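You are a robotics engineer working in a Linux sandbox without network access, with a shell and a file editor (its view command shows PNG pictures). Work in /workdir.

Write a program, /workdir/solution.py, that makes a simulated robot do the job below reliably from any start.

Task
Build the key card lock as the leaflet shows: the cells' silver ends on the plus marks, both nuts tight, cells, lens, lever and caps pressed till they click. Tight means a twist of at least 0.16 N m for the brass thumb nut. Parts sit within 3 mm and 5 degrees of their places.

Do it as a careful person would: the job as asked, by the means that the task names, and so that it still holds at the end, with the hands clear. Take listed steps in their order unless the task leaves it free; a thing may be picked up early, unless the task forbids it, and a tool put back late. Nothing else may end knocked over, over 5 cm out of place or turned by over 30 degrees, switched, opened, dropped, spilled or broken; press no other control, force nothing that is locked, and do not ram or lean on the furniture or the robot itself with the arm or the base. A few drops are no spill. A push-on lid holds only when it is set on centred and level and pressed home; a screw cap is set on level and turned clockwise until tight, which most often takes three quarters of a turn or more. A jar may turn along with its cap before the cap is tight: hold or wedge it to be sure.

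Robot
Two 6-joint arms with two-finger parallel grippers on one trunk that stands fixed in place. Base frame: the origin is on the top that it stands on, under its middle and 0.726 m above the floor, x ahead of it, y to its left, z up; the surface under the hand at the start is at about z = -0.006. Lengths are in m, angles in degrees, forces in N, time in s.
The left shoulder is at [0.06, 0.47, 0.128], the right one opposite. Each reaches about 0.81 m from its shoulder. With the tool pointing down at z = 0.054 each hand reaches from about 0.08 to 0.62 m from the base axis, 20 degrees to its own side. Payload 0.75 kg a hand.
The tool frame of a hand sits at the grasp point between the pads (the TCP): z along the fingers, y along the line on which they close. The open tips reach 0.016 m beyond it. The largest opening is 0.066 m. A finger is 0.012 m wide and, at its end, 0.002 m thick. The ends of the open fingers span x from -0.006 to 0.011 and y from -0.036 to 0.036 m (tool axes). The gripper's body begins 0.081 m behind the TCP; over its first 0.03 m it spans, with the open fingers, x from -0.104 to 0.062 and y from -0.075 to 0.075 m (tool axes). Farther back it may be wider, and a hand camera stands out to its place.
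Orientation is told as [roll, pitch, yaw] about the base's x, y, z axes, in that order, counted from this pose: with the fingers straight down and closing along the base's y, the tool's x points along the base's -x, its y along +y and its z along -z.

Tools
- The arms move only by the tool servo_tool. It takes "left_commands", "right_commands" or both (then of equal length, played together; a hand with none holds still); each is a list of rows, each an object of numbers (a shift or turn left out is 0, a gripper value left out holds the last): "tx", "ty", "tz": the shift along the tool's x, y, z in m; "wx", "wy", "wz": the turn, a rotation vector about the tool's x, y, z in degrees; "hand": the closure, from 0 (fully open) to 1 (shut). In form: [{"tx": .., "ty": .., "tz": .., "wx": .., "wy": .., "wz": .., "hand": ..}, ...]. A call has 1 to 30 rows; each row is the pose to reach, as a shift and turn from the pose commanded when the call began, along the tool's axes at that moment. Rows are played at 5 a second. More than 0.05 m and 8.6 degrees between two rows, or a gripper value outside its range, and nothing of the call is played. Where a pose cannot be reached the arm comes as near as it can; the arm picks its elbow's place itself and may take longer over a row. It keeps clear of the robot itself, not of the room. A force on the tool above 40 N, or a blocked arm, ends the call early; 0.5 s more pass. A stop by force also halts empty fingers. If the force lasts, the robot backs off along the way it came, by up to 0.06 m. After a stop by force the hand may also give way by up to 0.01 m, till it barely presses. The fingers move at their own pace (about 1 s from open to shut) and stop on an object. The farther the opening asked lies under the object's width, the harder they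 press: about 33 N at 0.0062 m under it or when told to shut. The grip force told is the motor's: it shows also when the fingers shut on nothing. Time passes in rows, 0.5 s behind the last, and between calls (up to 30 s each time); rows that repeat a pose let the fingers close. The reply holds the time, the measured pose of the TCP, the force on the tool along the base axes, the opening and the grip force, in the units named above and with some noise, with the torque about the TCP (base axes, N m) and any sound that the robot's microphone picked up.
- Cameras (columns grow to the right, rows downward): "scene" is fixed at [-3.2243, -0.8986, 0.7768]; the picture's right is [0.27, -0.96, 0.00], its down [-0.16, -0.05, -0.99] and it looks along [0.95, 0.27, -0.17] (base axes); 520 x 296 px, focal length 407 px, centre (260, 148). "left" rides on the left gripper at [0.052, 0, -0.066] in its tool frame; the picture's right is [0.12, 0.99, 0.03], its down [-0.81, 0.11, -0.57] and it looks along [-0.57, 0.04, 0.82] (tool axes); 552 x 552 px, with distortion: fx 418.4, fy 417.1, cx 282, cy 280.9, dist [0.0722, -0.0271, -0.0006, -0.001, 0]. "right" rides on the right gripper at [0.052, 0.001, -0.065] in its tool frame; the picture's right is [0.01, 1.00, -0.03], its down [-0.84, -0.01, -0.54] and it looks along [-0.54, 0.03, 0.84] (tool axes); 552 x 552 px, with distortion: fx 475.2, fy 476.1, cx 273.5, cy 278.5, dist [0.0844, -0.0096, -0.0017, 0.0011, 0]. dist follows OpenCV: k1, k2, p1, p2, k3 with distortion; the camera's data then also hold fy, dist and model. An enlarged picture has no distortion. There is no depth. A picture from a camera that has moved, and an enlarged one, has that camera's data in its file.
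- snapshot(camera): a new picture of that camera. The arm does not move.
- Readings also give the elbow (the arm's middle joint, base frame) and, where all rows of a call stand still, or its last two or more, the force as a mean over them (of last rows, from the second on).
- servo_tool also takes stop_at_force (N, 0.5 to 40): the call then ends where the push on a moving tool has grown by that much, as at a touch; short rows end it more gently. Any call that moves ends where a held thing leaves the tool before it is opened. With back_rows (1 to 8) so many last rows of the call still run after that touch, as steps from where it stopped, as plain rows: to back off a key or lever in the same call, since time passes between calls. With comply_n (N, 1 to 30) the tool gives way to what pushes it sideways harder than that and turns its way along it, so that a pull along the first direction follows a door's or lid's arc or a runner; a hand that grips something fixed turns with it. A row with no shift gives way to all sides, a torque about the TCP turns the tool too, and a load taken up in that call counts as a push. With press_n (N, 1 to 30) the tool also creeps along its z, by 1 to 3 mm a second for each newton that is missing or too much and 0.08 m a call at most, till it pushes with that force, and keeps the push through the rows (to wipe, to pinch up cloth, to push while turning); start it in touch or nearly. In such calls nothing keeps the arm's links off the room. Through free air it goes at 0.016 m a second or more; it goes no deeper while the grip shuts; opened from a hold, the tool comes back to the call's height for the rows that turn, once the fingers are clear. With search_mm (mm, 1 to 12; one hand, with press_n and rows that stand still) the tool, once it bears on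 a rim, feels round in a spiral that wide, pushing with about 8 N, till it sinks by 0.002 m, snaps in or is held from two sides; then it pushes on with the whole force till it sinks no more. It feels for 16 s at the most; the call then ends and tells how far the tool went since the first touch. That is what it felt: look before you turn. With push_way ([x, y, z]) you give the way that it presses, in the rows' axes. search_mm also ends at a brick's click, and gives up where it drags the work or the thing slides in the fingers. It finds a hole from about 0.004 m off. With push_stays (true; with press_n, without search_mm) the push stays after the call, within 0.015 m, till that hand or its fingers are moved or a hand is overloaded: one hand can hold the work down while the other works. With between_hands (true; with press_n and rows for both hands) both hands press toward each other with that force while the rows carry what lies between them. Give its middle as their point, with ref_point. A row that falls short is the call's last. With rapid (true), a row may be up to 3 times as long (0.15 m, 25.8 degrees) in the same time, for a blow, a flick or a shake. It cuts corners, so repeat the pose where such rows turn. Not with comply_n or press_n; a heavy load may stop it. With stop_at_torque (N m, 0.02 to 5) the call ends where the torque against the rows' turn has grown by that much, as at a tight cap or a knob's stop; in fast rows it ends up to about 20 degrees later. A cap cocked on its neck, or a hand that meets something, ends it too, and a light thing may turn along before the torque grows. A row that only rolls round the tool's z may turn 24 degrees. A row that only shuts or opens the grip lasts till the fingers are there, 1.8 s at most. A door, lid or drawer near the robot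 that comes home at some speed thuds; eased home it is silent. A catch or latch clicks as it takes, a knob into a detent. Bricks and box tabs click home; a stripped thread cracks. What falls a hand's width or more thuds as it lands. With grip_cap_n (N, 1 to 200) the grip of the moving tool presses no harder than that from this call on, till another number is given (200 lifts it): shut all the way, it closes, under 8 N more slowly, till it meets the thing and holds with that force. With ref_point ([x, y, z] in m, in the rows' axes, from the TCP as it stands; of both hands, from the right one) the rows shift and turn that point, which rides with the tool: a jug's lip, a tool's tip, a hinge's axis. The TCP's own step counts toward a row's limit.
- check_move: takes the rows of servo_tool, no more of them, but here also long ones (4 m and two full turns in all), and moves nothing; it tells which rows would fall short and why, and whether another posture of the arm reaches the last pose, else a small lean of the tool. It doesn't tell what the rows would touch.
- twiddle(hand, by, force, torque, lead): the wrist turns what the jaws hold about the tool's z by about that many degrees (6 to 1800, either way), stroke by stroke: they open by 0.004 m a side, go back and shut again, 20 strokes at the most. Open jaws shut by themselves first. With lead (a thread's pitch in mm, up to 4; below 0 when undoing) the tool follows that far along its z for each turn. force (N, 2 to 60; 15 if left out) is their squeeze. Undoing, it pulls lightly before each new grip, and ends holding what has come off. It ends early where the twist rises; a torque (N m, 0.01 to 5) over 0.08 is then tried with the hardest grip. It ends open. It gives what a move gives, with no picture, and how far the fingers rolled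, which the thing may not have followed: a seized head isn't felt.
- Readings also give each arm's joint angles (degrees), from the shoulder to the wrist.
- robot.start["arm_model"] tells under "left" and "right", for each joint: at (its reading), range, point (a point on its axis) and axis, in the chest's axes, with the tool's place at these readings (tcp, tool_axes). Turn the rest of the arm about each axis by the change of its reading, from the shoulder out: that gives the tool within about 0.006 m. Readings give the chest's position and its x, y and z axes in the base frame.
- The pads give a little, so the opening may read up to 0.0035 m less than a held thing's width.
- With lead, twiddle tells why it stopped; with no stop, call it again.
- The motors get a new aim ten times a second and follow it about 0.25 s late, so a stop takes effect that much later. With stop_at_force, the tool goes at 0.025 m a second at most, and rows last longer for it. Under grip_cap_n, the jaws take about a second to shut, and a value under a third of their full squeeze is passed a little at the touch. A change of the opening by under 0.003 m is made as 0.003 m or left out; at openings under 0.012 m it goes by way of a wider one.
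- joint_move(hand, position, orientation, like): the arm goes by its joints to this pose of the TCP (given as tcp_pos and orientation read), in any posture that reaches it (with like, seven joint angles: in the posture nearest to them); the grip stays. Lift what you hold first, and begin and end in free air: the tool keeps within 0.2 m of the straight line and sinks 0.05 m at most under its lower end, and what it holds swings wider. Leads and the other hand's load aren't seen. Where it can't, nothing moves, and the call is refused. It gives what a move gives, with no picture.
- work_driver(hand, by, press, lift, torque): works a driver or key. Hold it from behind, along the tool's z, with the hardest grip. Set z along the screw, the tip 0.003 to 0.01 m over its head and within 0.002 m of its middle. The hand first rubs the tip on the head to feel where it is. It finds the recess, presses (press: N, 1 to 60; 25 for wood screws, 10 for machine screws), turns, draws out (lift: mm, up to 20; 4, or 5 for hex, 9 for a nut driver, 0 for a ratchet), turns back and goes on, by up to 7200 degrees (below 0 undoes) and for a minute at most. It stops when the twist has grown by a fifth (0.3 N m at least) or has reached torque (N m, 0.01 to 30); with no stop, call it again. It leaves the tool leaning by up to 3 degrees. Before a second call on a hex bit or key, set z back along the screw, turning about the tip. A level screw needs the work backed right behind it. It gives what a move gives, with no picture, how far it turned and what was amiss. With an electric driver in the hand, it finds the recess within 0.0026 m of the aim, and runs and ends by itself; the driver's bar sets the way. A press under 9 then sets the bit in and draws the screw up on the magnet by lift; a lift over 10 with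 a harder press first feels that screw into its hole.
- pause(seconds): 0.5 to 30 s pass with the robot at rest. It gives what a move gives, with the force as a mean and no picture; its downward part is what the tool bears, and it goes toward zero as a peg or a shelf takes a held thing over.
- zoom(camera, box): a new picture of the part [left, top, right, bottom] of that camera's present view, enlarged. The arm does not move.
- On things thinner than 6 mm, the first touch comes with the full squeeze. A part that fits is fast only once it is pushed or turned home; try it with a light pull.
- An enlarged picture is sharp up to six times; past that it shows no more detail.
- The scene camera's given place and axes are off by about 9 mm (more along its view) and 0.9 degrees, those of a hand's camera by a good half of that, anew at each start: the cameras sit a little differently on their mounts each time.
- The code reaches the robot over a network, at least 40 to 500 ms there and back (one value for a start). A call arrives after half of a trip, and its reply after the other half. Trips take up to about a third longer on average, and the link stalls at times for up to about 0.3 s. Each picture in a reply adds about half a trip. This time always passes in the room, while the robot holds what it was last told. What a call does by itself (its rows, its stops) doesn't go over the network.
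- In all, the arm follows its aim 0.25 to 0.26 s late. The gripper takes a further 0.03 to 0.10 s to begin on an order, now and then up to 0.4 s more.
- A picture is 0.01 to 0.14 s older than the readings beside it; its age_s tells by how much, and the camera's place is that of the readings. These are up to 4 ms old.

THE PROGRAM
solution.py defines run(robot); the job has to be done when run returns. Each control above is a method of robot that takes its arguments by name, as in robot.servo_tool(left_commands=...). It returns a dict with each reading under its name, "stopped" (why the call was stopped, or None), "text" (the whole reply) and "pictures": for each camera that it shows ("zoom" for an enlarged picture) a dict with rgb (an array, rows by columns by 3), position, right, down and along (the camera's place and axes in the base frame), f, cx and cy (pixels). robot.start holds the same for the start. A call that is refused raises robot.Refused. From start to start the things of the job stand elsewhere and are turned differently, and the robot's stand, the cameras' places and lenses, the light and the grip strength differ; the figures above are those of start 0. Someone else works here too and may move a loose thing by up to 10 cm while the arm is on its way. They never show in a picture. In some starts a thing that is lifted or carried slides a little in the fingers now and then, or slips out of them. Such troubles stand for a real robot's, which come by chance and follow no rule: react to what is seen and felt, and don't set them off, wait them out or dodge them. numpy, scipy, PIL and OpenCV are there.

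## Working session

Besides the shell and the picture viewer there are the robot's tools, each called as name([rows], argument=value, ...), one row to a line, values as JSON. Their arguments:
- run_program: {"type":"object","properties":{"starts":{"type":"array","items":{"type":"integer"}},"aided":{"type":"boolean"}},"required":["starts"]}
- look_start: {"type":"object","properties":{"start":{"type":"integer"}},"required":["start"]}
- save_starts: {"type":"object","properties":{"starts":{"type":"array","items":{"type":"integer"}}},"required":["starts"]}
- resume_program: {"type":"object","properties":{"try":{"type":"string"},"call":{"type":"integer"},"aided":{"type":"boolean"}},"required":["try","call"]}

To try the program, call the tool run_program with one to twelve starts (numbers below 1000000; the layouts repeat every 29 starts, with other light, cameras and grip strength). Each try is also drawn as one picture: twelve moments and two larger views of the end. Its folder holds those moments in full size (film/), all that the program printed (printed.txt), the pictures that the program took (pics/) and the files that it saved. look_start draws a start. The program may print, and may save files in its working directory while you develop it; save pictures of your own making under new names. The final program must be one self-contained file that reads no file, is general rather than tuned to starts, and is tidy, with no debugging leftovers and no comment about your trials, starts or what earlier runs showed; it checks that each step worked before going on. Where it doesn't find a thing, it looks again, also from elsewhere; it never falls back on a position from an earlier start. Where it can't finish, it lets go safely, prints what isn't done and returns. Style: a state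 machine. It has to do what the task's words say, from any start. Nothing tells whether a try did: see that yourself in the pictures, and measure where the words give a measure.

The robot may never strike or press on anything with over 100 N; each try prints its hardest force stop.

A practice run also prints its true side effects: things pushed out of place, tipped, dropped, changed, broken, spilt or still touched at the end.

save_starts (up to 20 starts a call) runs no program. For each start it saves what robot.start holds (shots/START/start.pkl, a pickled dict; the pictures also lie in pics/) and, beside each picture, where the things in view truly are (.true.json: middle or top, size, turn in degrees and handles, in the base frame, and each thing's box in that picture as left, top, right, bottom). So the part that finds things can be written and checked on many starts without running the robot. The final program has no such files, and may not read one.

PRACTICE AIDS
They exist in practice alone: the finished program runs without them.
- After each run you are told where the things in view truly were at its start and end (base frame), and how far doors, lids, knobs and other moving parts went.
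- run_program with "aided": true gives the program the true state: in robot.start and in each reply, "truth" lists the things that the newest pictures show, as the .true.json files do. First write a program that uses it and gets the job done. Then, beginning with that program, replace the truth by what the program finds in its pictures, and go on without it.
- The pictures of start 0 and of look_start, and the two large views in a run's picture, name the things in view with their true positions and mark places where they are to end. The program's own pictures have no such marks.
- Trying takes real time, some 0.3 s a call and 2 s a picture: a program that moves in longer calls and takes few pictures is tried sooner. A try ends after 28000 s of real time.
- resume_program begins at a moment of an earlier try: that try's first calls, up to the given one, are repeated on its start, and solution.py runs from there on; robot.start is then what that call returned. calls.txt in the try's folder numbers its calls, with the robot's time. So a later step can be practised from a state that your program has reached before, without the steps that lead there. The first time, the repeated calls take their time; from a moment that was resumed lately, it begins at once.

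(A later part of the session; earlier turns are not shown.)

```bash
cd /workdir; ls; wc -l src/* dev/*; cat src/00_head.py src/10_geometry.py src/20_shape.py
```

```text
dev
pics
runs
shots
solution.py
src
start0
view
     12 src/00_head.py
     88 src/10_geometry.py
    139 src/20_shape.py
    213 src/30_view.py
     60 src/40_lock.py
     71 src/45_parts.py
    312 src/50_arm.py
    105 src/55_kit.py
     50 src/60_calibration.py
    242 src/65_scene.py
      0 dev/__pycache__
     22 dev/an13.py
     14 dev/an_fine.py
     10 dev/an_fine2.py
     11 dev/an_k.py
     63 dev/collect13.py
     38 dev/colours.py
     20 dev/crops.py
     42 dev/errmodel.py
     48 dev/errmodel2.py
     32 dev/explib.py
     26 dev/fit_cover.py
     46 dev/fit_fing.py
     22 dev/fit_leaf.py
     53 dev/fit_lock.py
     21 dev/fit_lock2.py
     62 dev/fit_parts.py
     47 dev/kin.py
     62 dev/lib.py
     52 dev/old_lock.py
     13 dev/overview.py
     13 dev/partdata.py
      9 dev/sheet.py
     10 dev/showpart.py
     20 dev/t_scan.py
      9 dev/things.py
     13 dev/tile.py
   2070 total
"""Builds the key card lock. Lengths are in mm and angles in radians, except at the robot's interface."""
import enum
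import functools
import itertools
import operator
from dataclasses import dataclass, field

import cv2
import numpy as np
from scipy.optimize import least_squares, linear_sum_assignment
from scipy.spatial.transform import Rotation

# ---------------------------------------------------------------- geometry

DEG, TURN = np.pi / 180, 2 * np.pi
X, Y, Z = np.eye(3)
norm = np.linalg.norm
first = operator.itemgetter(0)


def unit(v):
    return v / np.maximum(norm(v, axis=-1, keepdims=True), 1e-12)


def wrap(angle, period=TURN):
    return (angle + period / 2) % period - period / 2


def rot(vector):
    return cv2.Rodrigues(np.asarray(vector, float))[0]


def rotvec(R):
    return Rotation.from_matrix(R[:3, :3]).as_rotvec()


def pose(R=None, p=(0, 0, 0)):
    T = np.eye(4)
    if R is not None:
        T[:3, :3] = R
    T[:3, 3] = p
    return T


def shift(x=0.0, y=0.0, z=0.0):
    return pose(p=(x, y, z))


def turn(vector, about=(0, 0, 0)):
    R = rot(vector)
    return pose(R, about - R @ np.asarray(about, float))


def inv(T):
    return pose(T[:3, :3].T, -T[:3, :3].T @ T[:3, 3])


def apply(T, points):
    return np.asarray(points, float) @ T[:3, :3].T + T[:3, 3]


def step(twist):
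    """The pose given by a shift and a rotation vector."""
    return pose(rot(twist[3:]), twist[:3])


def twist_of(T):
    return np.r_[T[:3, 3], rotvec(T)]


def adjoint(T):
    """Carries a small shift and turn from the frame T into the frame that T is given in."""
    R = T[:3, :3]
    return np.block([[R, np.cross(T[:3, 3], R.T).T], [0 * R, R]])


def yaw_of(T):
    return np.arctan2(T[1, 0], T[0, 0])


def tilt_of(T):
    return np.arccos(np.clip(T[2, 2], -1, 1))


def spread(xy, z, tilt, yaw):
    """Standard deviations of a pose, given in mm and degrees."""
    return np.array([xy, xy, z, tilt * DEG, tilt * DEG, yaw * DEG])


def leeway(T, frame, sigma):
    """The covariance of the pose T in its own frame, from deviations given in another frame."""
    carry = adjoint(inv(T) @ frame)
    return carry @ np.diag(np.square(sigma)) @ carry.T


def level(T):
    """The frame with the base's axes at the place of T."""
    return shift(*T[:3, 3])


# ---------------------------------------------------------------- shapes

ALONG_X = pose(rot(Y * np.pi / 2))
ALONG_Y = pose(rot(-X * np.pi / 2))


class Shape:
    """A thing's edges, and the boxes and tubes that hide them."""

    def __init__(self, pitch=1.5):
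        self.pitch = pitch
        self.points = np.zeros((0, 3))
        self.tangents = np.zeros((0, 3))
        self.radii = np.zeros(0)
        self.boxes = []
        self.tubes = []

    def _add(self, points, tangents, radius=0.0):
        self.points = np.vstack([self.points, points])
        self.tangents = np.vstack([self.tangents, np.broadcast_to(tangents, points.shape)])
        self.radii = np.r_[self.radii, np.broadcast_to(radius, len(points))]
        return self

    def line(self, a, b, radius=0.0):
        """A straight edge; with a radius, one outline of the cylinder round it."""
        a, b = np.array(a, float), np.array(b, float)
        count = max(1, int(norm(b - a) / self.pitch + 0.37))
        return self._add(a + np.outer((np.arange(count) + 0.5) / count, b - a), unit(b - a), radius)

    def rect(self, x0, x1, y0, y1, z):
        corners = [(x0, y0, z), (x1, y0, z), (x1, y1, z), (x0, y1, z)]
        for k in range(4):
            self.line(corners[k - 1], corners[k])
        return self

    def circle(self, radius, z, at=np.eye(4), gap=0.0):
        count = max(8, int(2 * np.pi * radius / self.pitch))
        a = (np.pi - gap) * (2 * (np.arange(count) + 0.5) / count - 1)
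        points = np.c_[radius * np.cos(a), radius * np.sin(a), np.full(count, z)]
        return self._add(apply(at, points), np.c_[-np.sin(a), np.cos(a), 0 * a] @ at[:3, :3].T)

    def box(self, x0, x1, y0, y1, z0, z1, edges="tsb"):
        """A solid box with its top, side and bottom edges."""
        self.boxes.append((np.eye(4), np.array([x0, y0, z0]), np.array([x1, y1, z1])))
        if "t" in edges:
            self.rect(x0, x1, y0, y1, z1)
        if "b" in edges:
            self.rect(x0, x1, y0, y1, z0)
        if "s" in edges:
            for x, y in itertools.product((x0, x1), (y0, y1)):
                self.line((x, y, z0), (x, y, z1))
        return self

    def tube(self, radius, z0, z1, bore=0.0, at=np.eye(4), edges="tsb", gap=0.0):
        """A solid or bored cylinder with its top, side and bottom edges."""
        self.tubes.append((inv(at), radius, bore, z0, z1))
        if "t" in edges:
            self.circle(radius, z1, at, gap)
        if "b" in edges:
            self.circle(radius, z0, at, gap)
        if "s" in edges:
            for side in (-1, 1):
                self.line(apply(at, (0, 0, z0)), apply(at, (0, 0, z1)), side * radius)
        return self

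    def join(self, other, T=np.eye(4), edges=True):
        back = inv(T)
        self.boxes += [(frame @ back, *rest) for frame, *rest in other.boxes]
        self.tubes += [(frame @ back, *rest) for frame, *rest in other.tubes]
        if edges:
            self._add(apply(T, other.points), other.tangents @ T[:3, :3].T, other.radii)
        return self

    def scaled(self, k):
        other = Shape(self.pitch)._add(self.points * k, self.tangents, self.radii * k)
        other.boxes, other.tubes = ([(pose(frame[:3, :3], frame[:3, 3] * k), *(size * k for size in sizes))
                                     for frame, *sizes in solids] for solids in (self.boxes, self.tubes))
        return other

    def outline(self, eye):
        """The edge points as they lie when seen from the eye."""
        toward = eye - self.points
        toward -= self.tangents * np.sum(toward * self.tangents, 1, keepdims=True)
        cos = np.minimum(np.abs(self.radii) / np.maximum(norm(toward, axis=1), 1e-6), 1)
        toward = unit(toward)
        return (self.points + toward * (np.abs(self.radii) * cos)[:, None]
                + np.cross(self.tangents, toward) * (self.radii * np.sqrt(1 - cos ** 2))[:, None])

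    def hides(self, points, eye, grow=-0.15):
        """Which points have one of the solids between them and the eye."""
        hidden = np.zeros(len(points), bool)
        for frame, low, high in self.boxes:
            p = apply(frame, points)
            d = apply(frame, eye) - p + 1e-9
            a, b = (low - grow - p) / d, (high + grow - p) / d
            hidden |= np.maximum(np.minimum(a, b).max(1), 0) < np.minimum(np.maximum(a, b).min(1), 1)
        for frame, radius, bore, z0, z1 in self.tubes:
            p = apply(frame, points)
            d = apply(frame, eye) - p + 1e-9
            a, b = (z0 - grow - p[:, 2]) / d[:, 2], (z1 + grow - p[:, 2]) / d[:, 2]
            t0, t1 = np.maximum(np.minimum(a, b), 0), np.minimum(np.maximum(a, b), 1)
            p, d = p[:, :2], d[:, :2]
            nearest = np.clip(-np.sum(p * d, 1) / np.sum(d * d, 1), t0, t1)
            r0, r1, least = (norm(p + d * t[:, None], axis=1) for t in (t0, t1, nearest))
            hidden |= (t0 < t1) & (least < radius + grow) & (np.maximum(r0, r1) > bore - grow)
        return hidden

    def distance(self, points):
        """How far each point is from the nearest solid."""
        least = np.full(len(points), 1e4)
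        for frame, low, high in self.boxes:
            p = apply(frame, points)
            out = np.maximum(low - p, p - high)
            least = np.minimum(least, norm(np.maximum(out, 0), axis=1) + np.minimum(out.max(1), 0))
        for frame, radius, bore, z0, z1 in self.tubes:
            p = apply(frame, points)
            r = norm(p[:, :2], axis=1)
            out = np.c_[np.maximum(r - radius, bore - r) if bore else r - radius,
                        np.maximum(z0 - p[:, 2], p[:, 2] - z1)]
            least = np.minimum(least, norm(np.maximum(out, 0), axis=1) + np.minimum(out.max(1), 0))
        return least

    def corners(self):
        """The corners of boxes round all solids."""
        spans = self.boxes + [(frame, (-r, -r, z0), (r, r, z1)) for frame, r, _, z0, z1 in self.tubes]
        return np.vstack([apply(inv(frame), list(itertools.product(*zip(low, high)))) for frame, low, high in spans])

    def bounds(self):
        return self.corners.min(0), self.corners.max(0)

    def core(self):
        """Points spread through the solids."""
        points = np.random.default_rng(0).uniform(*self.bounds, (6000, 3))
        return points[self.distance(points) < -1.5][:150]

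wc: dev/__pycache__: Is a directory
```

```bash
cd /workdir; cat src/30_view.py src/40_lock.py
```

```text
# ---------------------------------------------------------------- pictures

@dataclass
class Fit:
    """A shape's pose in the camera's frame, how sharply the picture fixes it, and the share of edges found."""
    T: np.ndarray
    information: np.ndarray
    score: float
    count: int


class View:
    """One picture of a hand camera, and the fitting of shapes to its edges."""

    DIRECTIONS = 8

    def __init__(self, picture):
        self.rgb = np.asarray(picture["rgb"], np.uint8)
        self.height, self.width = self.rgb.shape[:2]
        self.focal = np.array([picture["f"], picture.get("fy", picture["f"])])
        self.centre = np.array([picture["cx"], picture["cy"]]) - 0.5
        self.dist = np.array(picture.get("dist", np.zeros(5)), float)
        self.blocked = np.zeros((self.height, self.width), np.uint8)
        self.log = cv2.GaussianBlur(np.log(self.rgb.astype(np.float32) + 25), (0, 0), 0.8)
        gx, gy = (cv2.Scharr(self.log, cv2.CV_32F, *order, scale=1 / 32) for order in ((1, 0), (0, 1)))
        self.tensor = np.dstack([np.einsum("ijk,ijk->ij", a, b) for a, b in ((gx, gx), (gx, gy), (gy, gy))])
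        self.faint = max(0.012, 2.0 * float(np.sqrt(np.median(self.tensor[::4, ::4, ::2].sum(2)))))
        self._responses = {}

    def project(self, points):
        x, y = (points[..., k] / np.maximum(points[..., 2], 1.0) for k in (0, 1))
        k1, k2, p1, p2, _ = self.dist
        r2 = np.minimum(x * x + y * y, 1.5)
        gain = 1 + r2 * (k1 + k2 * r2)
        return np.stack([x * gain + 2 * p1 * x * y + p2 * (r2 + 2 * x * x),
                         y * gain + 2 * p2 * x * y + p1 * (r2 + 2 * y * y)], -1) * self.focal + self.centre

    def rays(self, pixels):
        pixels = np.asarray(pixels, float)
        rays = np.concatenate([(pixels - self.centre) / self.focal, np.ones(pixels.shape[:-1] + (1,))], -1)
        for _ in range(4):
            rays[..., :2] += (pixels - self.project(rays)) / self.focal
        return rays

    def shows(self, points, margin=4):
        """Which points, given in the camera's frame, are in the picture and not behind a finger."""
        u, v = np.moveaxis(self.project(points), -1, 0)
        inside = ((points[..., 2] > 20) & (u > margin) & (v > margin)
                  & (u < self.width - 1 - margin) & (v < self.height - 1 - margin))
        inside[inside] = self.blocked[v[inside].astype(int), u[inside].astype(int)] == 0
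        return inside

    def edges(self, shape, T, screens=()):
        """The indices and places of the shape's visible edge points; screens are (shape, pose) pairs in the way."""
        eye = inv(T)[:3, 3]
        points = shape.outline(eye)
        index = np.flatnonzero(self.shows(apply(T, points)))
        index = index[~shape.hides(points[index], eye)]
        for screen, at in screens:
            back = inv(at)
            index = index[~screen.hides(apply(back @ T, points[index]), back[:3, 3], grow=1.0)]
        return index, points[index]

    def normals(self, T, points, tangents):
        pixels = self.project(apply(T, points))
        along = unit(self.project(apply(T, points + 0.1 * tangents)) - pixels)
        return pixels, np.c_[-along[:, 1], along[:, 0]]

    def peaks(self, pixels, normals, reach):
        """Offsets and strengths of the edges that cross each normal within reach pixels."""
        offsets = np.arange(-reach - 1, reach + 1.1, 0.5 if reach < 6 else 1.0, dtype=np.float32)
        at = (pixels[:, None] + normals[:, None] * offsets[:, None]).astype(np.float32)
        xx, xy, yy = np.moveaxis(cv2.remap(self.tensor, at, None, cv2.INTER_CUBIC), -1, 0)
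        nx, ny = normals[:, :1].astype(np.float32), normals[:, 1:].astype(np.float32)
        across = np.maximum(xx * nx * nx + 2 * xy * nx * ny + yy * ny * ny, 1e-12)
        aligned = np.clip(across / np.maximum(xx + yy, 1e-12), 0, 1)[:, 1:-1]
        g = np.sqrt(across)
        before, here, after = g[:, :-2], g[:, 1:-1], g[:, 2:]
        free = cv2.remap(self.blocked, at, None, cv2.INTER_NEAREST)[:, 1:-1] == 0
        peak = (here > before) & (here >= after) & (here > 0.6 * self.faint) & free
        strength = peak * aligned ** 4 * here ** 2 / (here ** 2 + (1.5 * self.faint) ** 2)
        fine = 0.5 * (before - after) / np.minimum(before - 2 * here + after, -1e-9) * peak
        where = offsets[1:-1] + fine * (offsets[1] - offsets[0])
        best = np.argsort(-strength, 1)[:, :4]
        return np.take_along_axis(where, best, 1), np.take_along_axis(strength, best, 1)

    def jacobian(self, T, points, normals):
        """How a shift and turn of the shape in its own frame moves each edge along its normal."""
        p = apply(T, points)
        n = normals * self.focal / p[:, 2:]
        pull = np.c_[n, -np.sum(n * p[:, :2], 1) / p[:, 2]] @ T[:3, :3]
        return np.c_[pull, np.cross(points, pull)]

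    def fit(self, shape, T, sigma, reach=10, screens=(), prior=None):
        """Refines the pose T. It is held to the prior pose with deviations sigma in the shape's own frame."""
        prior = T if prior is None else prior
        stiffness = np.diag(sigma ** -2.0) if sigma.ndim == 1 else np.linalg.inv(sigma)
        for radius in [r for r in (24, 16, 10, 6) if r <= reach] + [4, 3]:
            if radius > 3:
                index, points = self.edges(shape, T, screens)
            if len(index) < 12:
                return Fit(T, np.zeros((6, 6)), 0.0, 0)
            pixels, normals = self.normals(T, points, shape.tangents[index])
            where, strength = self.peaks(pixels, normals, radius)
            J = self.jacobian(T, points, normals)
            off, move = twist_of(inv(prior) @ T), np.zeros(6)
            for width in np.geomspace(radius / 2, max(radius / 6, 0.7), 5):
                vote = strength * np.exp(-0.5 * ((where - (J @ move)[:, None]) / width) ** 2)
                total = vote.sum(1)
                target = (vote * where).sum(1) / (total + 1e-9)
                weight = total / (total + 0.3) / (1 + width) ** 2
                information = (J.T * weight) @ J
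                move = np.linalg.solve(information + stiffness, J.T @ (weight * target) - stiffness @ off)
            T = T @ step(move)
        found = strength * np.exp(-0.5 * (where - (J @ move)[:, None]) ** 2)
        return Fit(T, information, float(found.max(1).mean()), len(index))

    def responses(self, cell):
        """Per edge direction, a coarse map of where such edges are, less what is common round about."""
        if cell not in self._responses:
            xx, xy, yy = np.moveaxis(cv2.resize(self.tensor, None, fx=0.5, fy=0.5, interpolation=cv2.INTER_AREA), -1, 0)
            free = self.blocked[:2 * len(xx):2, :2 * xx.shape[1]:2] == 0
            maps = []
            for a in np.arange(self.DIRECTIONS) * np.pi / self.DIRECTIONS:
                c, s = float(np.cos(a)), float(np.sin(a))
                across = xx * (c * c) + xy * (2 * c * s) + yy * (s * s)
                aligned = np.square(np.square(across / (xx + yy + 1e-12)))
                response = free * np.square(aligned) * across / (across + (2 * self.faint) ** 2)
                k = cell // 2
                response = cv2.GaussianBlur(cv2.dilate(response, np.ones((k, k)))[k // 2::k, k // 2::k], (0, 0), 0.6)
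                maps.append(response - 0.7 * cv2.blur(response, (9, 9)))
            self._responses[cell] = np.array(maps)
        return self._responses[cell]

    def search(self, shape, poses, reach, cell=4, keep=3, screens=(), most=160):
        """Slides the shape over the picture from each pose; returns the best (score, pose, pixel shift) triples."""
        span = int(reach / cell) + 1
        maps = np.pad(self.responses(cell), ((0, 0), (span, span + 1), (span, span + 1)))
        windows = np.lib.stride_tricks.sliding_window_view(maps, (2 * span + 1,) * 2, (1, 2))
        found = []
        for T in poses:
            index, points = self.edges(shape, T, screens)
            if len(index) < 12:
                continue
            some = np.linspace(0, len(index) - 1, min(most, len(index))).astype(int)
            pixels, normals = self.normals(T, points[some], shape.tangents[index[some]])
            direction = np.round(np.arctan2(normals[:, 1], normals[:, 0]) / np.pi * self.DIRECTIONS).astype(int)
            u, v = ((pixels + 0.5) // cell).astype(int).T
            score = windows[direction % self.DIRECTIONS, v, u].mean(0)
            rows, columns = np.nonzero(score == cv2.dilate(score, np.ones((3, 3))))
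            for k in np.argsort(-score[rows, columns])[:keep]:
                found.append((float(score[rows[k], columns[k]]), T, cell * np.array([columns[k] - span, rows[k] - span])))
        return sorted(found, key=lambda item: -item[0])[:keep]

    def slid(self, T, offset, anchor=(0, 0, 0), normal=Z):
        """The pose T moved in its own plane, so that the anchor point moves by offset pixels."""
        point, normal = apply(T, anchor), T[:3, :3] @ normal
        ray = self.rays(self.project(point) + offset)
        return shift(*(ray * (point @ normal) / (ray @ normal) - point)) @ T

    def swung(self, T, offset):
        """The pose T as it would be with the camera turned so that the picture moves by offset pixels."""
        return turn(np.array([-offset[1], offset[0], 0]) / self.focal[0] / 1.1) @ T

    # From here on, poses and points are given in the base frame.

    def local(self, screens):
        return [(shape, inv(self.camera) @ T) for shape, T in screens]

    def sees(self, points, screens=(), grow=0.0):
        seen = self.shows(apply(inv(self.camera), points))
        for shape, T in screens:
            back = inv(T)
            seen[seen] = ~shape.hides(apply(back, points[seen]), apply(back, self.camera[:3, 3]), grow)
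        return seen

    def colours(self, points):
        """Red over green, blue over green and brightness at the points, as logarithms."""
        u, v = np.clip(self.project(apply(inv(self.camera), points)) + 0.5, 0, (self.width - 1, self.height - 1)).T
        r, g, b = self.log[v.astype(int), u.astype(int)].T
        return np.c_[r - g, b - g, (r + g + b) / 3]

    def agreement(self, shape, T):
        """The share of the shape's edges that the picture shows at about this pose."""
        T = inv(self.camera) @ T
        index, points = self.edges(shape, T)
        if len(index) < 12:
            return 0.0
        where, strength = self.peaks(*self.normals(T, points, shape.tangents[index]), 3)
        return float((strength * np.exp(-0.2 * where ** 2)).max(1).mean())

    def find(self, shape, poses, reach, sigma, screens=(), cell=4, keep=3):
        """Looks for a shape that lies within reach pixels of one of the poses, at the same height."""
        screens, best = self.local(screens), (0.0, poses[0])
        for _, T, offset in self.search(shape, inv(self.camera) @ np.array(poses), reach, cell, keep, screens, 45 * cell):
            T = self.slid(T, offset, normal=(self.camera @ T)[2, :3])
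            there = self.camera @ T
            fit = self.fit(shape, T, leeway(there, level(there), sigma), 16 if cell > 4 else 1500 / T[2, 3], screens)
            best = max(best, (fit.score, self.camera @ fit.T), key=first)
        return best

    def track(self, shape, T, frame, sigma, screens=(), reach=0):
        """Refines a pose whose deviations are known in a frame, also trying places within reach pixels."""
        covariance, screens, prior = leeway(T, frame, sigma), self.local(screens), inv(self.camera) @ T
        starts = [prior]
        if reach:
            depth = apply(prior, shape.points.mean(0))[2]
            starts += [shift(*offset / self.focal * depth) @ prior
                       for _, _, offset in self.search(shape, [prior], reach, 4, 2, screens)]
        fit = max((self.fit(shape, start, covariance, 10, screens, prior) for start in starts), key=lambda fit: fit.score)
        return fit.score, self.camera @ fit.T


# ---------------------------------------------------------------- the kit
# The lock's frame lies on the middle of its plate: x runs from the cells to the lever, z is up.
# A part's frame lies on its underside and has the lock's axes once the part is fitted.

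TABLE_Z = -32.8
STUD_X, HUB_X, KEY_X, MOTOR_X, BOARD_X = 162.5, 82.5, 122.5, 40.5, -1.5
BAYS = [(x, y) for x in (-119.5, -61.5) for y in (16.0, -16.0)]


def bay_shape():
    """The print on the floor of a cell's bay; its plus mark is at +x."""
    s = Shape(2.0)
    for k in (-1, 1):
        s.line((-22.2, 5 * k, 2.3), (19.3, 5 * k, 2.3)).line((19.3, 5 * k, 2.3), (19.3, 2 * k, 2.3))
        s.line((19.3, 2 * k, 2.3), (22.1, 2 * k, 2.3))
        for j in (-1, 1):
            corner = (13.7 + 0.7 * j, 0.7 * k, 2.3)
            s.line(corner, (13.7 + 3.8 * j, 0.7 * k, 2.3)).line(corner, (13.7 + 0.7 * j, 3.8 * k, 2.3))
    for x, half in ((-22.2, 5), (8.1, 5), (22.1, 2)):
        s.line((x, -half, 2.3), (x, half, 2.3))
    return s


def body_shape():
    """The block with the bare lock plate on it."""
    s = Shape(3.0).box(-196, 196, -47.6, 47.6, TABLE_Z, -3.5).box(-172, 172, -25.9, 25.9, -3.5, 0, "t")
    s.box(-148.5, -32.5, -26, 26, 0, 2.3, "")
    for x0, x1 in ((-148.5, -145.9), (-93.1, -87.9), (-35.1, -32.5)):
        s.box(x0, x1, -26, 26, 0, 12.5, "t")
    for x in (-148.5, -32.5):
        s.line((x, -26, 0), (x, 26, 0))
    for (x, y), dx, dy in itertools.product(BAYS, (-18, 18), (-8.8, 8.8)):
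        s.box(x + dx - 2.9, x + dx + 2.9, y + dy - 1.2, y + dy + 1.2, 2.3, 8.7, "ts")
    s.pitch = 2.0
    for k in (-1, 1):
        s.tube(6, 0, 23.5, at=shift(k * STUD_X)).tube(3, 23.5, 38.4, at=shift(k * STUD_X), edges="ts")
        s.circle(4.9, -1.9, shift(k * 188.2))
        peg = shift(BOARD_X + k * 19, 17)
        s.tube(4.2, 0, 3.7, at=peg).tube(2, 3.7, 9.2, at=peg, edges="ts")
    s.box(BOARD_X - 20, BOARD_X + 20, -21, -15, 0, 3.7)
    x0, x1, y = MOTOR_X - 13, MOTOR_X + 13, 24
    for inset, z in ((0, 0), (0, 6), (1.4, 6), (2.6, 4.75), (2.6, 0)):
        s.rect(x0 + inset, x1 - inset, inset - y, y - inset, z)
        if inset and z:
            for wall in ((x0, x0 + inset, -y, y), (x1 - inset, x1, -y, y), (x0, x1, -y, inset - y), (x0, x1, y - inset, y)):
                s.box(*wall, 0, z, "")
    for x, radius, bore, top, gap in ((HUB_X, 18, 12.9, 5.9, 0.3), (KEY_X, 12, 8.95, 7.8, 0)):
        at = shift(x)
        s.tube(radius, 0, top, bore + 1, at, gap=gap).tube(radius, 0, top - 1, bore, at, "")
        s.circle(bore + 1, top, at, gap).circle(bore, top - 1, at, gap).circle(bore, 0, at, gap)
    return s


def lock_shape(bay_turns=()):
    s = body_shape()
    for (x, y), yaw in zip(BAYS, bay_turns):
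        s.join(bay_shape(), pose(rot(Z * yaw), (x, y, 0)))
    return s
```

```bash
cd /workdir; cat src/45_parts.py src/55_kit.py
```

```text
def puck(radius, top, chamfer, base=0.4):
    return Shape().tube(radius, base, top - chamfer).tube(radius - chamfer, base, top, edges="t")


def ring_shape(radius, bore, top):
    s = Shape().tube(radius, 0.4, top, bore + 1).tube(radius - 1, 1, 10, bore, edges="")
    return s.circle(bore + 1, 11).circle(bore, 10).circle(bore, 1)


def cell_shape():
    s = Shape().tube(6.95, -25.1, 23.9, at=ALONG_X).circle(6.95, 11, ALONG_X)
    return s.tube(2.4, 23.9, 25.2, at=ALONG_X, edges="ts")


def hub_shape():
    return Shape().tube(12.4, 0.5, 17.8).rect(-4.3, 4.3, -4.3, 4.3, 18).box(-24.1, -12.1, -2.6, 2.6, 0.2, 5.4)


def motor_shape():
    s = Shape().box(-9.85, 9.85, -20.9, -1.4, 0.3, 18.8).box(-10, 10, -1.4, 20.9, 0.3, 4.9)
    return s.tube(7, -1.4, 18.8, at=shift(z=11.6) @ ALONG_Y)


def board_shape():
    s = puck(10, 15, 1.5, 1.6).box(-25, 25, -22, 22, 0, 1.6, "tb")
    for k in (-1, 1):
        s.circle(2.45, 1.6, shift(19 * k, 17)).rect(17 * k, 23 * k, -20, -14, 2.1)
        for y in (-8, -3, 2, 7):
            s.rect(19.9 * k, 22.1 * k, y - 1.6, y + 1.6, 1.7)
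    return s


def spindle_shape():
    return Shape().box(-4, 4, -4, 4, 1, 53).box(-3, 3, -3, 3, 0, 54, "t")


def cover_shape():
    s = Shape(3.0).box(-176.5, 176.5, -30, 30, 0, 29.5)
    s.pitch = 1.2
    for k in (-1, 1):
        s.circle(3.4, 29.5, shift(k * STUD_X)).circle(2.4, 29.5, shift(-36, 8 * k))
    for x, radius, bore in ((BOARD_X, 16, 11.7), (KEY_X, 9.1, 6.3)):
        s.join(puck(radius, 34.4, 1, 29.5).circle(bore, 34.4), shift(x))
    return s.circle(6.2, 29.5, shift(HUB_X))


def lever_shape():
    s = Shape(2.0).tube(13.9, 0.5, 33.4).tube(10, 33.6, 38.4).rect(-4.8, 4.8, -4.8, 4.8, 0)
    return s.tube(6, -109, -13, at=shift(z=25.2) @ ALONG_Y, edges="s").tube(5.3, 2, 28, at=shift(y=-109), edges="sb")


def leaflet_shape():
    """The leaning leaflet with its panels' borders; its frame lies on the middle of its foot."""
    face = Shape(6.0).box(-203, 203, 0, 296, -4, 0, "t")
    for y in (8, 92, 176, 260):
        face.line((-194, y, 0), (194, y, 0))
    for x, y0, y1 in ((-97, 8, 260), (0, 92, 260), (97, 92, 260), (49, 8, 92)):
        face.line((x, y0, 0), (x, y1, 0))
    for y, depth in ((110, 160), (200, 90), (260, 40)):
        face.box(-203, 203, 0, y, -depth, -4, "")
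    return Shape().join(face, turn(X * 60 * DEG))


def stand_shape():
    """The robot's own feet and camera pole, from the table up."""
    s = Shape().tube(52, 0, 75, edges="").tube(26, 0, 700, at=turn(-Y * 7 * DEG), edges="")
    for y in (-470, 470):
        s.box(-155, 165, y - 104, y + 104, 0, 16, "").tube(78, 0, 100, at=shift(60, y), edges="")
    return s


# ---------------------------------------------------------------- parts and seats

ALL_ROUND, ACROSS_Y, ACROSS_X = range(0, 360, 15), (0, 180), (90, 270)
LEANS = (0, 10, -10, 20, -20, 30, -30)


@dataclass(eq=False)
class Grip:
    """The tool's pose in a part's frame, the width between the fingers, and how awkward the grip is."""
    T: np.ndarray
    width: float
    cost: float


@dataclass(eq=False)
class Kind:
    """A kind of part. Its colour is given against the table's, and it looks the same when turned by the period."""
    name: str
    shape: Shape
    colour: tuple
    clarity: float
    grips: list
    period: float = TURN
    rests: tuple = (np.eye(4),)
    axis: tuple = (0, 0, 1)
    patch: np.ndarray = None

    def likenesses(self):
        """The turns that leave the part as it is."""
        return [turn(np.multiply(self.axis, a)) for a in np.arange(0, TURN - 1e-6, self.period or 15 * DEG)]


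@dataclass(eq=False)
class Seat:
    """Where a part belongs in the lock, how far above that it first meets the seat, and what holds it there."""
    kind: Kind
    T: np.ndarray
    depth: float
    host: "Seat" = None
    fastening: str = ""
    found: np.ndarray = None
    done: bool = False
    setbacks: int = 0


def make_kit(k):
    """The kinds of part of a kit that is k times the nominal size."""

    def grips(centre, width, yaws, leans=LEANS, rolls=(0,), pad=PAD, cost=0.0):
        return [Grip(tool_pose(k * np.array(centre), yaw * DEG, lean * DEG, roll * DEG) @ shift(*-pad - Z * abs(lean) / 20),
                     k * width, cost + (abs(lean) / 10) ** 1.5 + abs(roll) / 10)
                for yaw in yaws for lean in leans for roll in rolls]

    def cap(name, radius, height, colour, clarity):
        return Kind(name, puck(radius, height, 1.5).circle(radius, 5.8), colour, clarity, grips(7 * Z, 2 * radius, [0]), 0)

    on_side = [shift(z=13.9 * k) @ turn(X * 4 * DEG) @ turn(Y * way * np.pi / 2) @ shift(z=-18 * k) for way in (-1, 1)]
    kinds = [
        Kind("cell", cell_shape(), (0.73, -0.51, -0.23), 0.52,
             grips(0 * Z, 13.9, ACROSS_Y) + grips(0 * Z, 50.3, ACROSS_X, [0], cost=8), 0, (shift(z=6.95 * k),), (1, 0, 0),
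             k * np.linspace(-21 * X, -13 * X, 5)),
        Kind("hub", hub_shape(), (0.38, -0.71, -0.28), 0.68, grips(13 * Z, 24.8, ALL_ROUND)),
        Kind("motor", motor_shape(), (0.16, -0.13, 0.4), 0.6,
             grips((0, -9, 13), 19.7, ACROSS_X) + grips((0, -1, 12), 39.7, ACROSS_Y, cost=4)),
        Kind("board", board_shape(), (-0.46, -0.55, -0.57), 0.65, grips(9.5 * Z, 20, ALL_ROUND)),
        Kind("spring ring", ring_shape(19.9, 12.85, 10.9), (-0.16, 0.32, -0.3), 0.7, grips(7 * Z, 39.8, [0]), 0),
        Kind("coil", ring_shape(15.9, 10.35, 10.5), (0.69, -0.44, -0.58), 0.72, grips(7 * Z, 31.8, [0]), 0),
        Kind("key cylinder", Shape().tube(8.5, 0.5, 22.7).rect(-0.8, 0.8, -4.2, 4.2, 23), (0.31, -0.65, -0.23), 0.65,
             grips(16 * Z, 17, range(0, 180, 15)), np.pi),
        Kind("holder", Shape().tube(22, 0, 22), (0.36, -0.39, -0.17), 0.7, [], 0),
        Kind("spindle", spindle_shape(), (0.16, -0.12, 0.0), 0.6, grips(42 * Z, 8, [0]), np.pi / 2, ()),
        Kind("cover", cover_shape(), (0.35, -0.55, -0.15), 0.65, grips(17 * Z, 60, ACROSS_Y), rests=()),
        Kind("nut", Shape().tube(11.8, 5, 14).tube(7, 0, 5, edges="").circle(3.15, 14), (0.4, -0.73, -0.22), 0.79,
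             grips(9 * Z, 23.8, [0], pad=9 * Z), 0),
        Kind("lever", lever_shape(), (0.3, -0.5, -0.1), 0.52,
             grips(22 * Z, 27.8, (55, 70, 90, 110, 125, 235, 250, 270, 290, 305))
             + grips((0, -30, 25.2), 13, ACROSS_X, (0, 15, -15), (45, -45)), rests=(np.eye(4), *on_side)),
        cap("keyhole cap", 12, 12, (0.16, -0.11, 0.09), 0.56),
        cap("lens", 21, 13, (0.18, -0.12, -1.2), 0.65),
        cap("lever cap", 14, 12, (0.47, -0.24, -0.56), 0.66),
    ]
    for kind in kinds:
        kind.shape = kind.shape.scaled(k)
        kind.grips.sort(key=lambda grip: grip.cost)
    return {kind.name: kind for kind in kinds}


def make_seats(kit, k, bay_turns):
    """The seats in the leaflet's order."""

    def seat(name, x, z, depth, host=None, fastening="", y=0.0, yaw=0.0):
        return Seat(kit[name], pose(rot(Z * yaw), k * np.array([x, y, z])), k * depth, host, fastening)

    hub, board, cover = seat("hub", HUB_X, 0, 5.9), seat("board", BOARD_X, 3.7, 5.5), seat("cover", 0, -3.5, 15)
    spindle = seat("spindle", HUB_X, 2, 16, hub)
    lever = seat("lever", HUB_X, 27, 29, spindle, "click")
    return [*(seat("cell", x, 9.3, 9, None, "click", y, yaw) for (x, y), yaw in zip(BAYS, bay_turns)),
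            hub, seat("motor", MOTOR_X, 0, 6), board,
            seat("spring ring", HUB_X, 5.9, 12, hub), seat("coil", BOARD_X, 5.3, 13.4, board),
            seat("key cylinder", KEY_X, 0, 7.8), spindle, cover,
            seat("nut", -STUD_X, 26, 12.4, None, "thread"), seat("nut", STUD_X, 26, 12.4, None, "thread"),
            lever, seat("keyhole cap", KEY_X, 26, 5, cover, "click"), seat("lens", BOARD_X, 26, 5, cover, "click"),
            seat("lever cap", HUB_X, 60.6, 5, lever, "click")]
```

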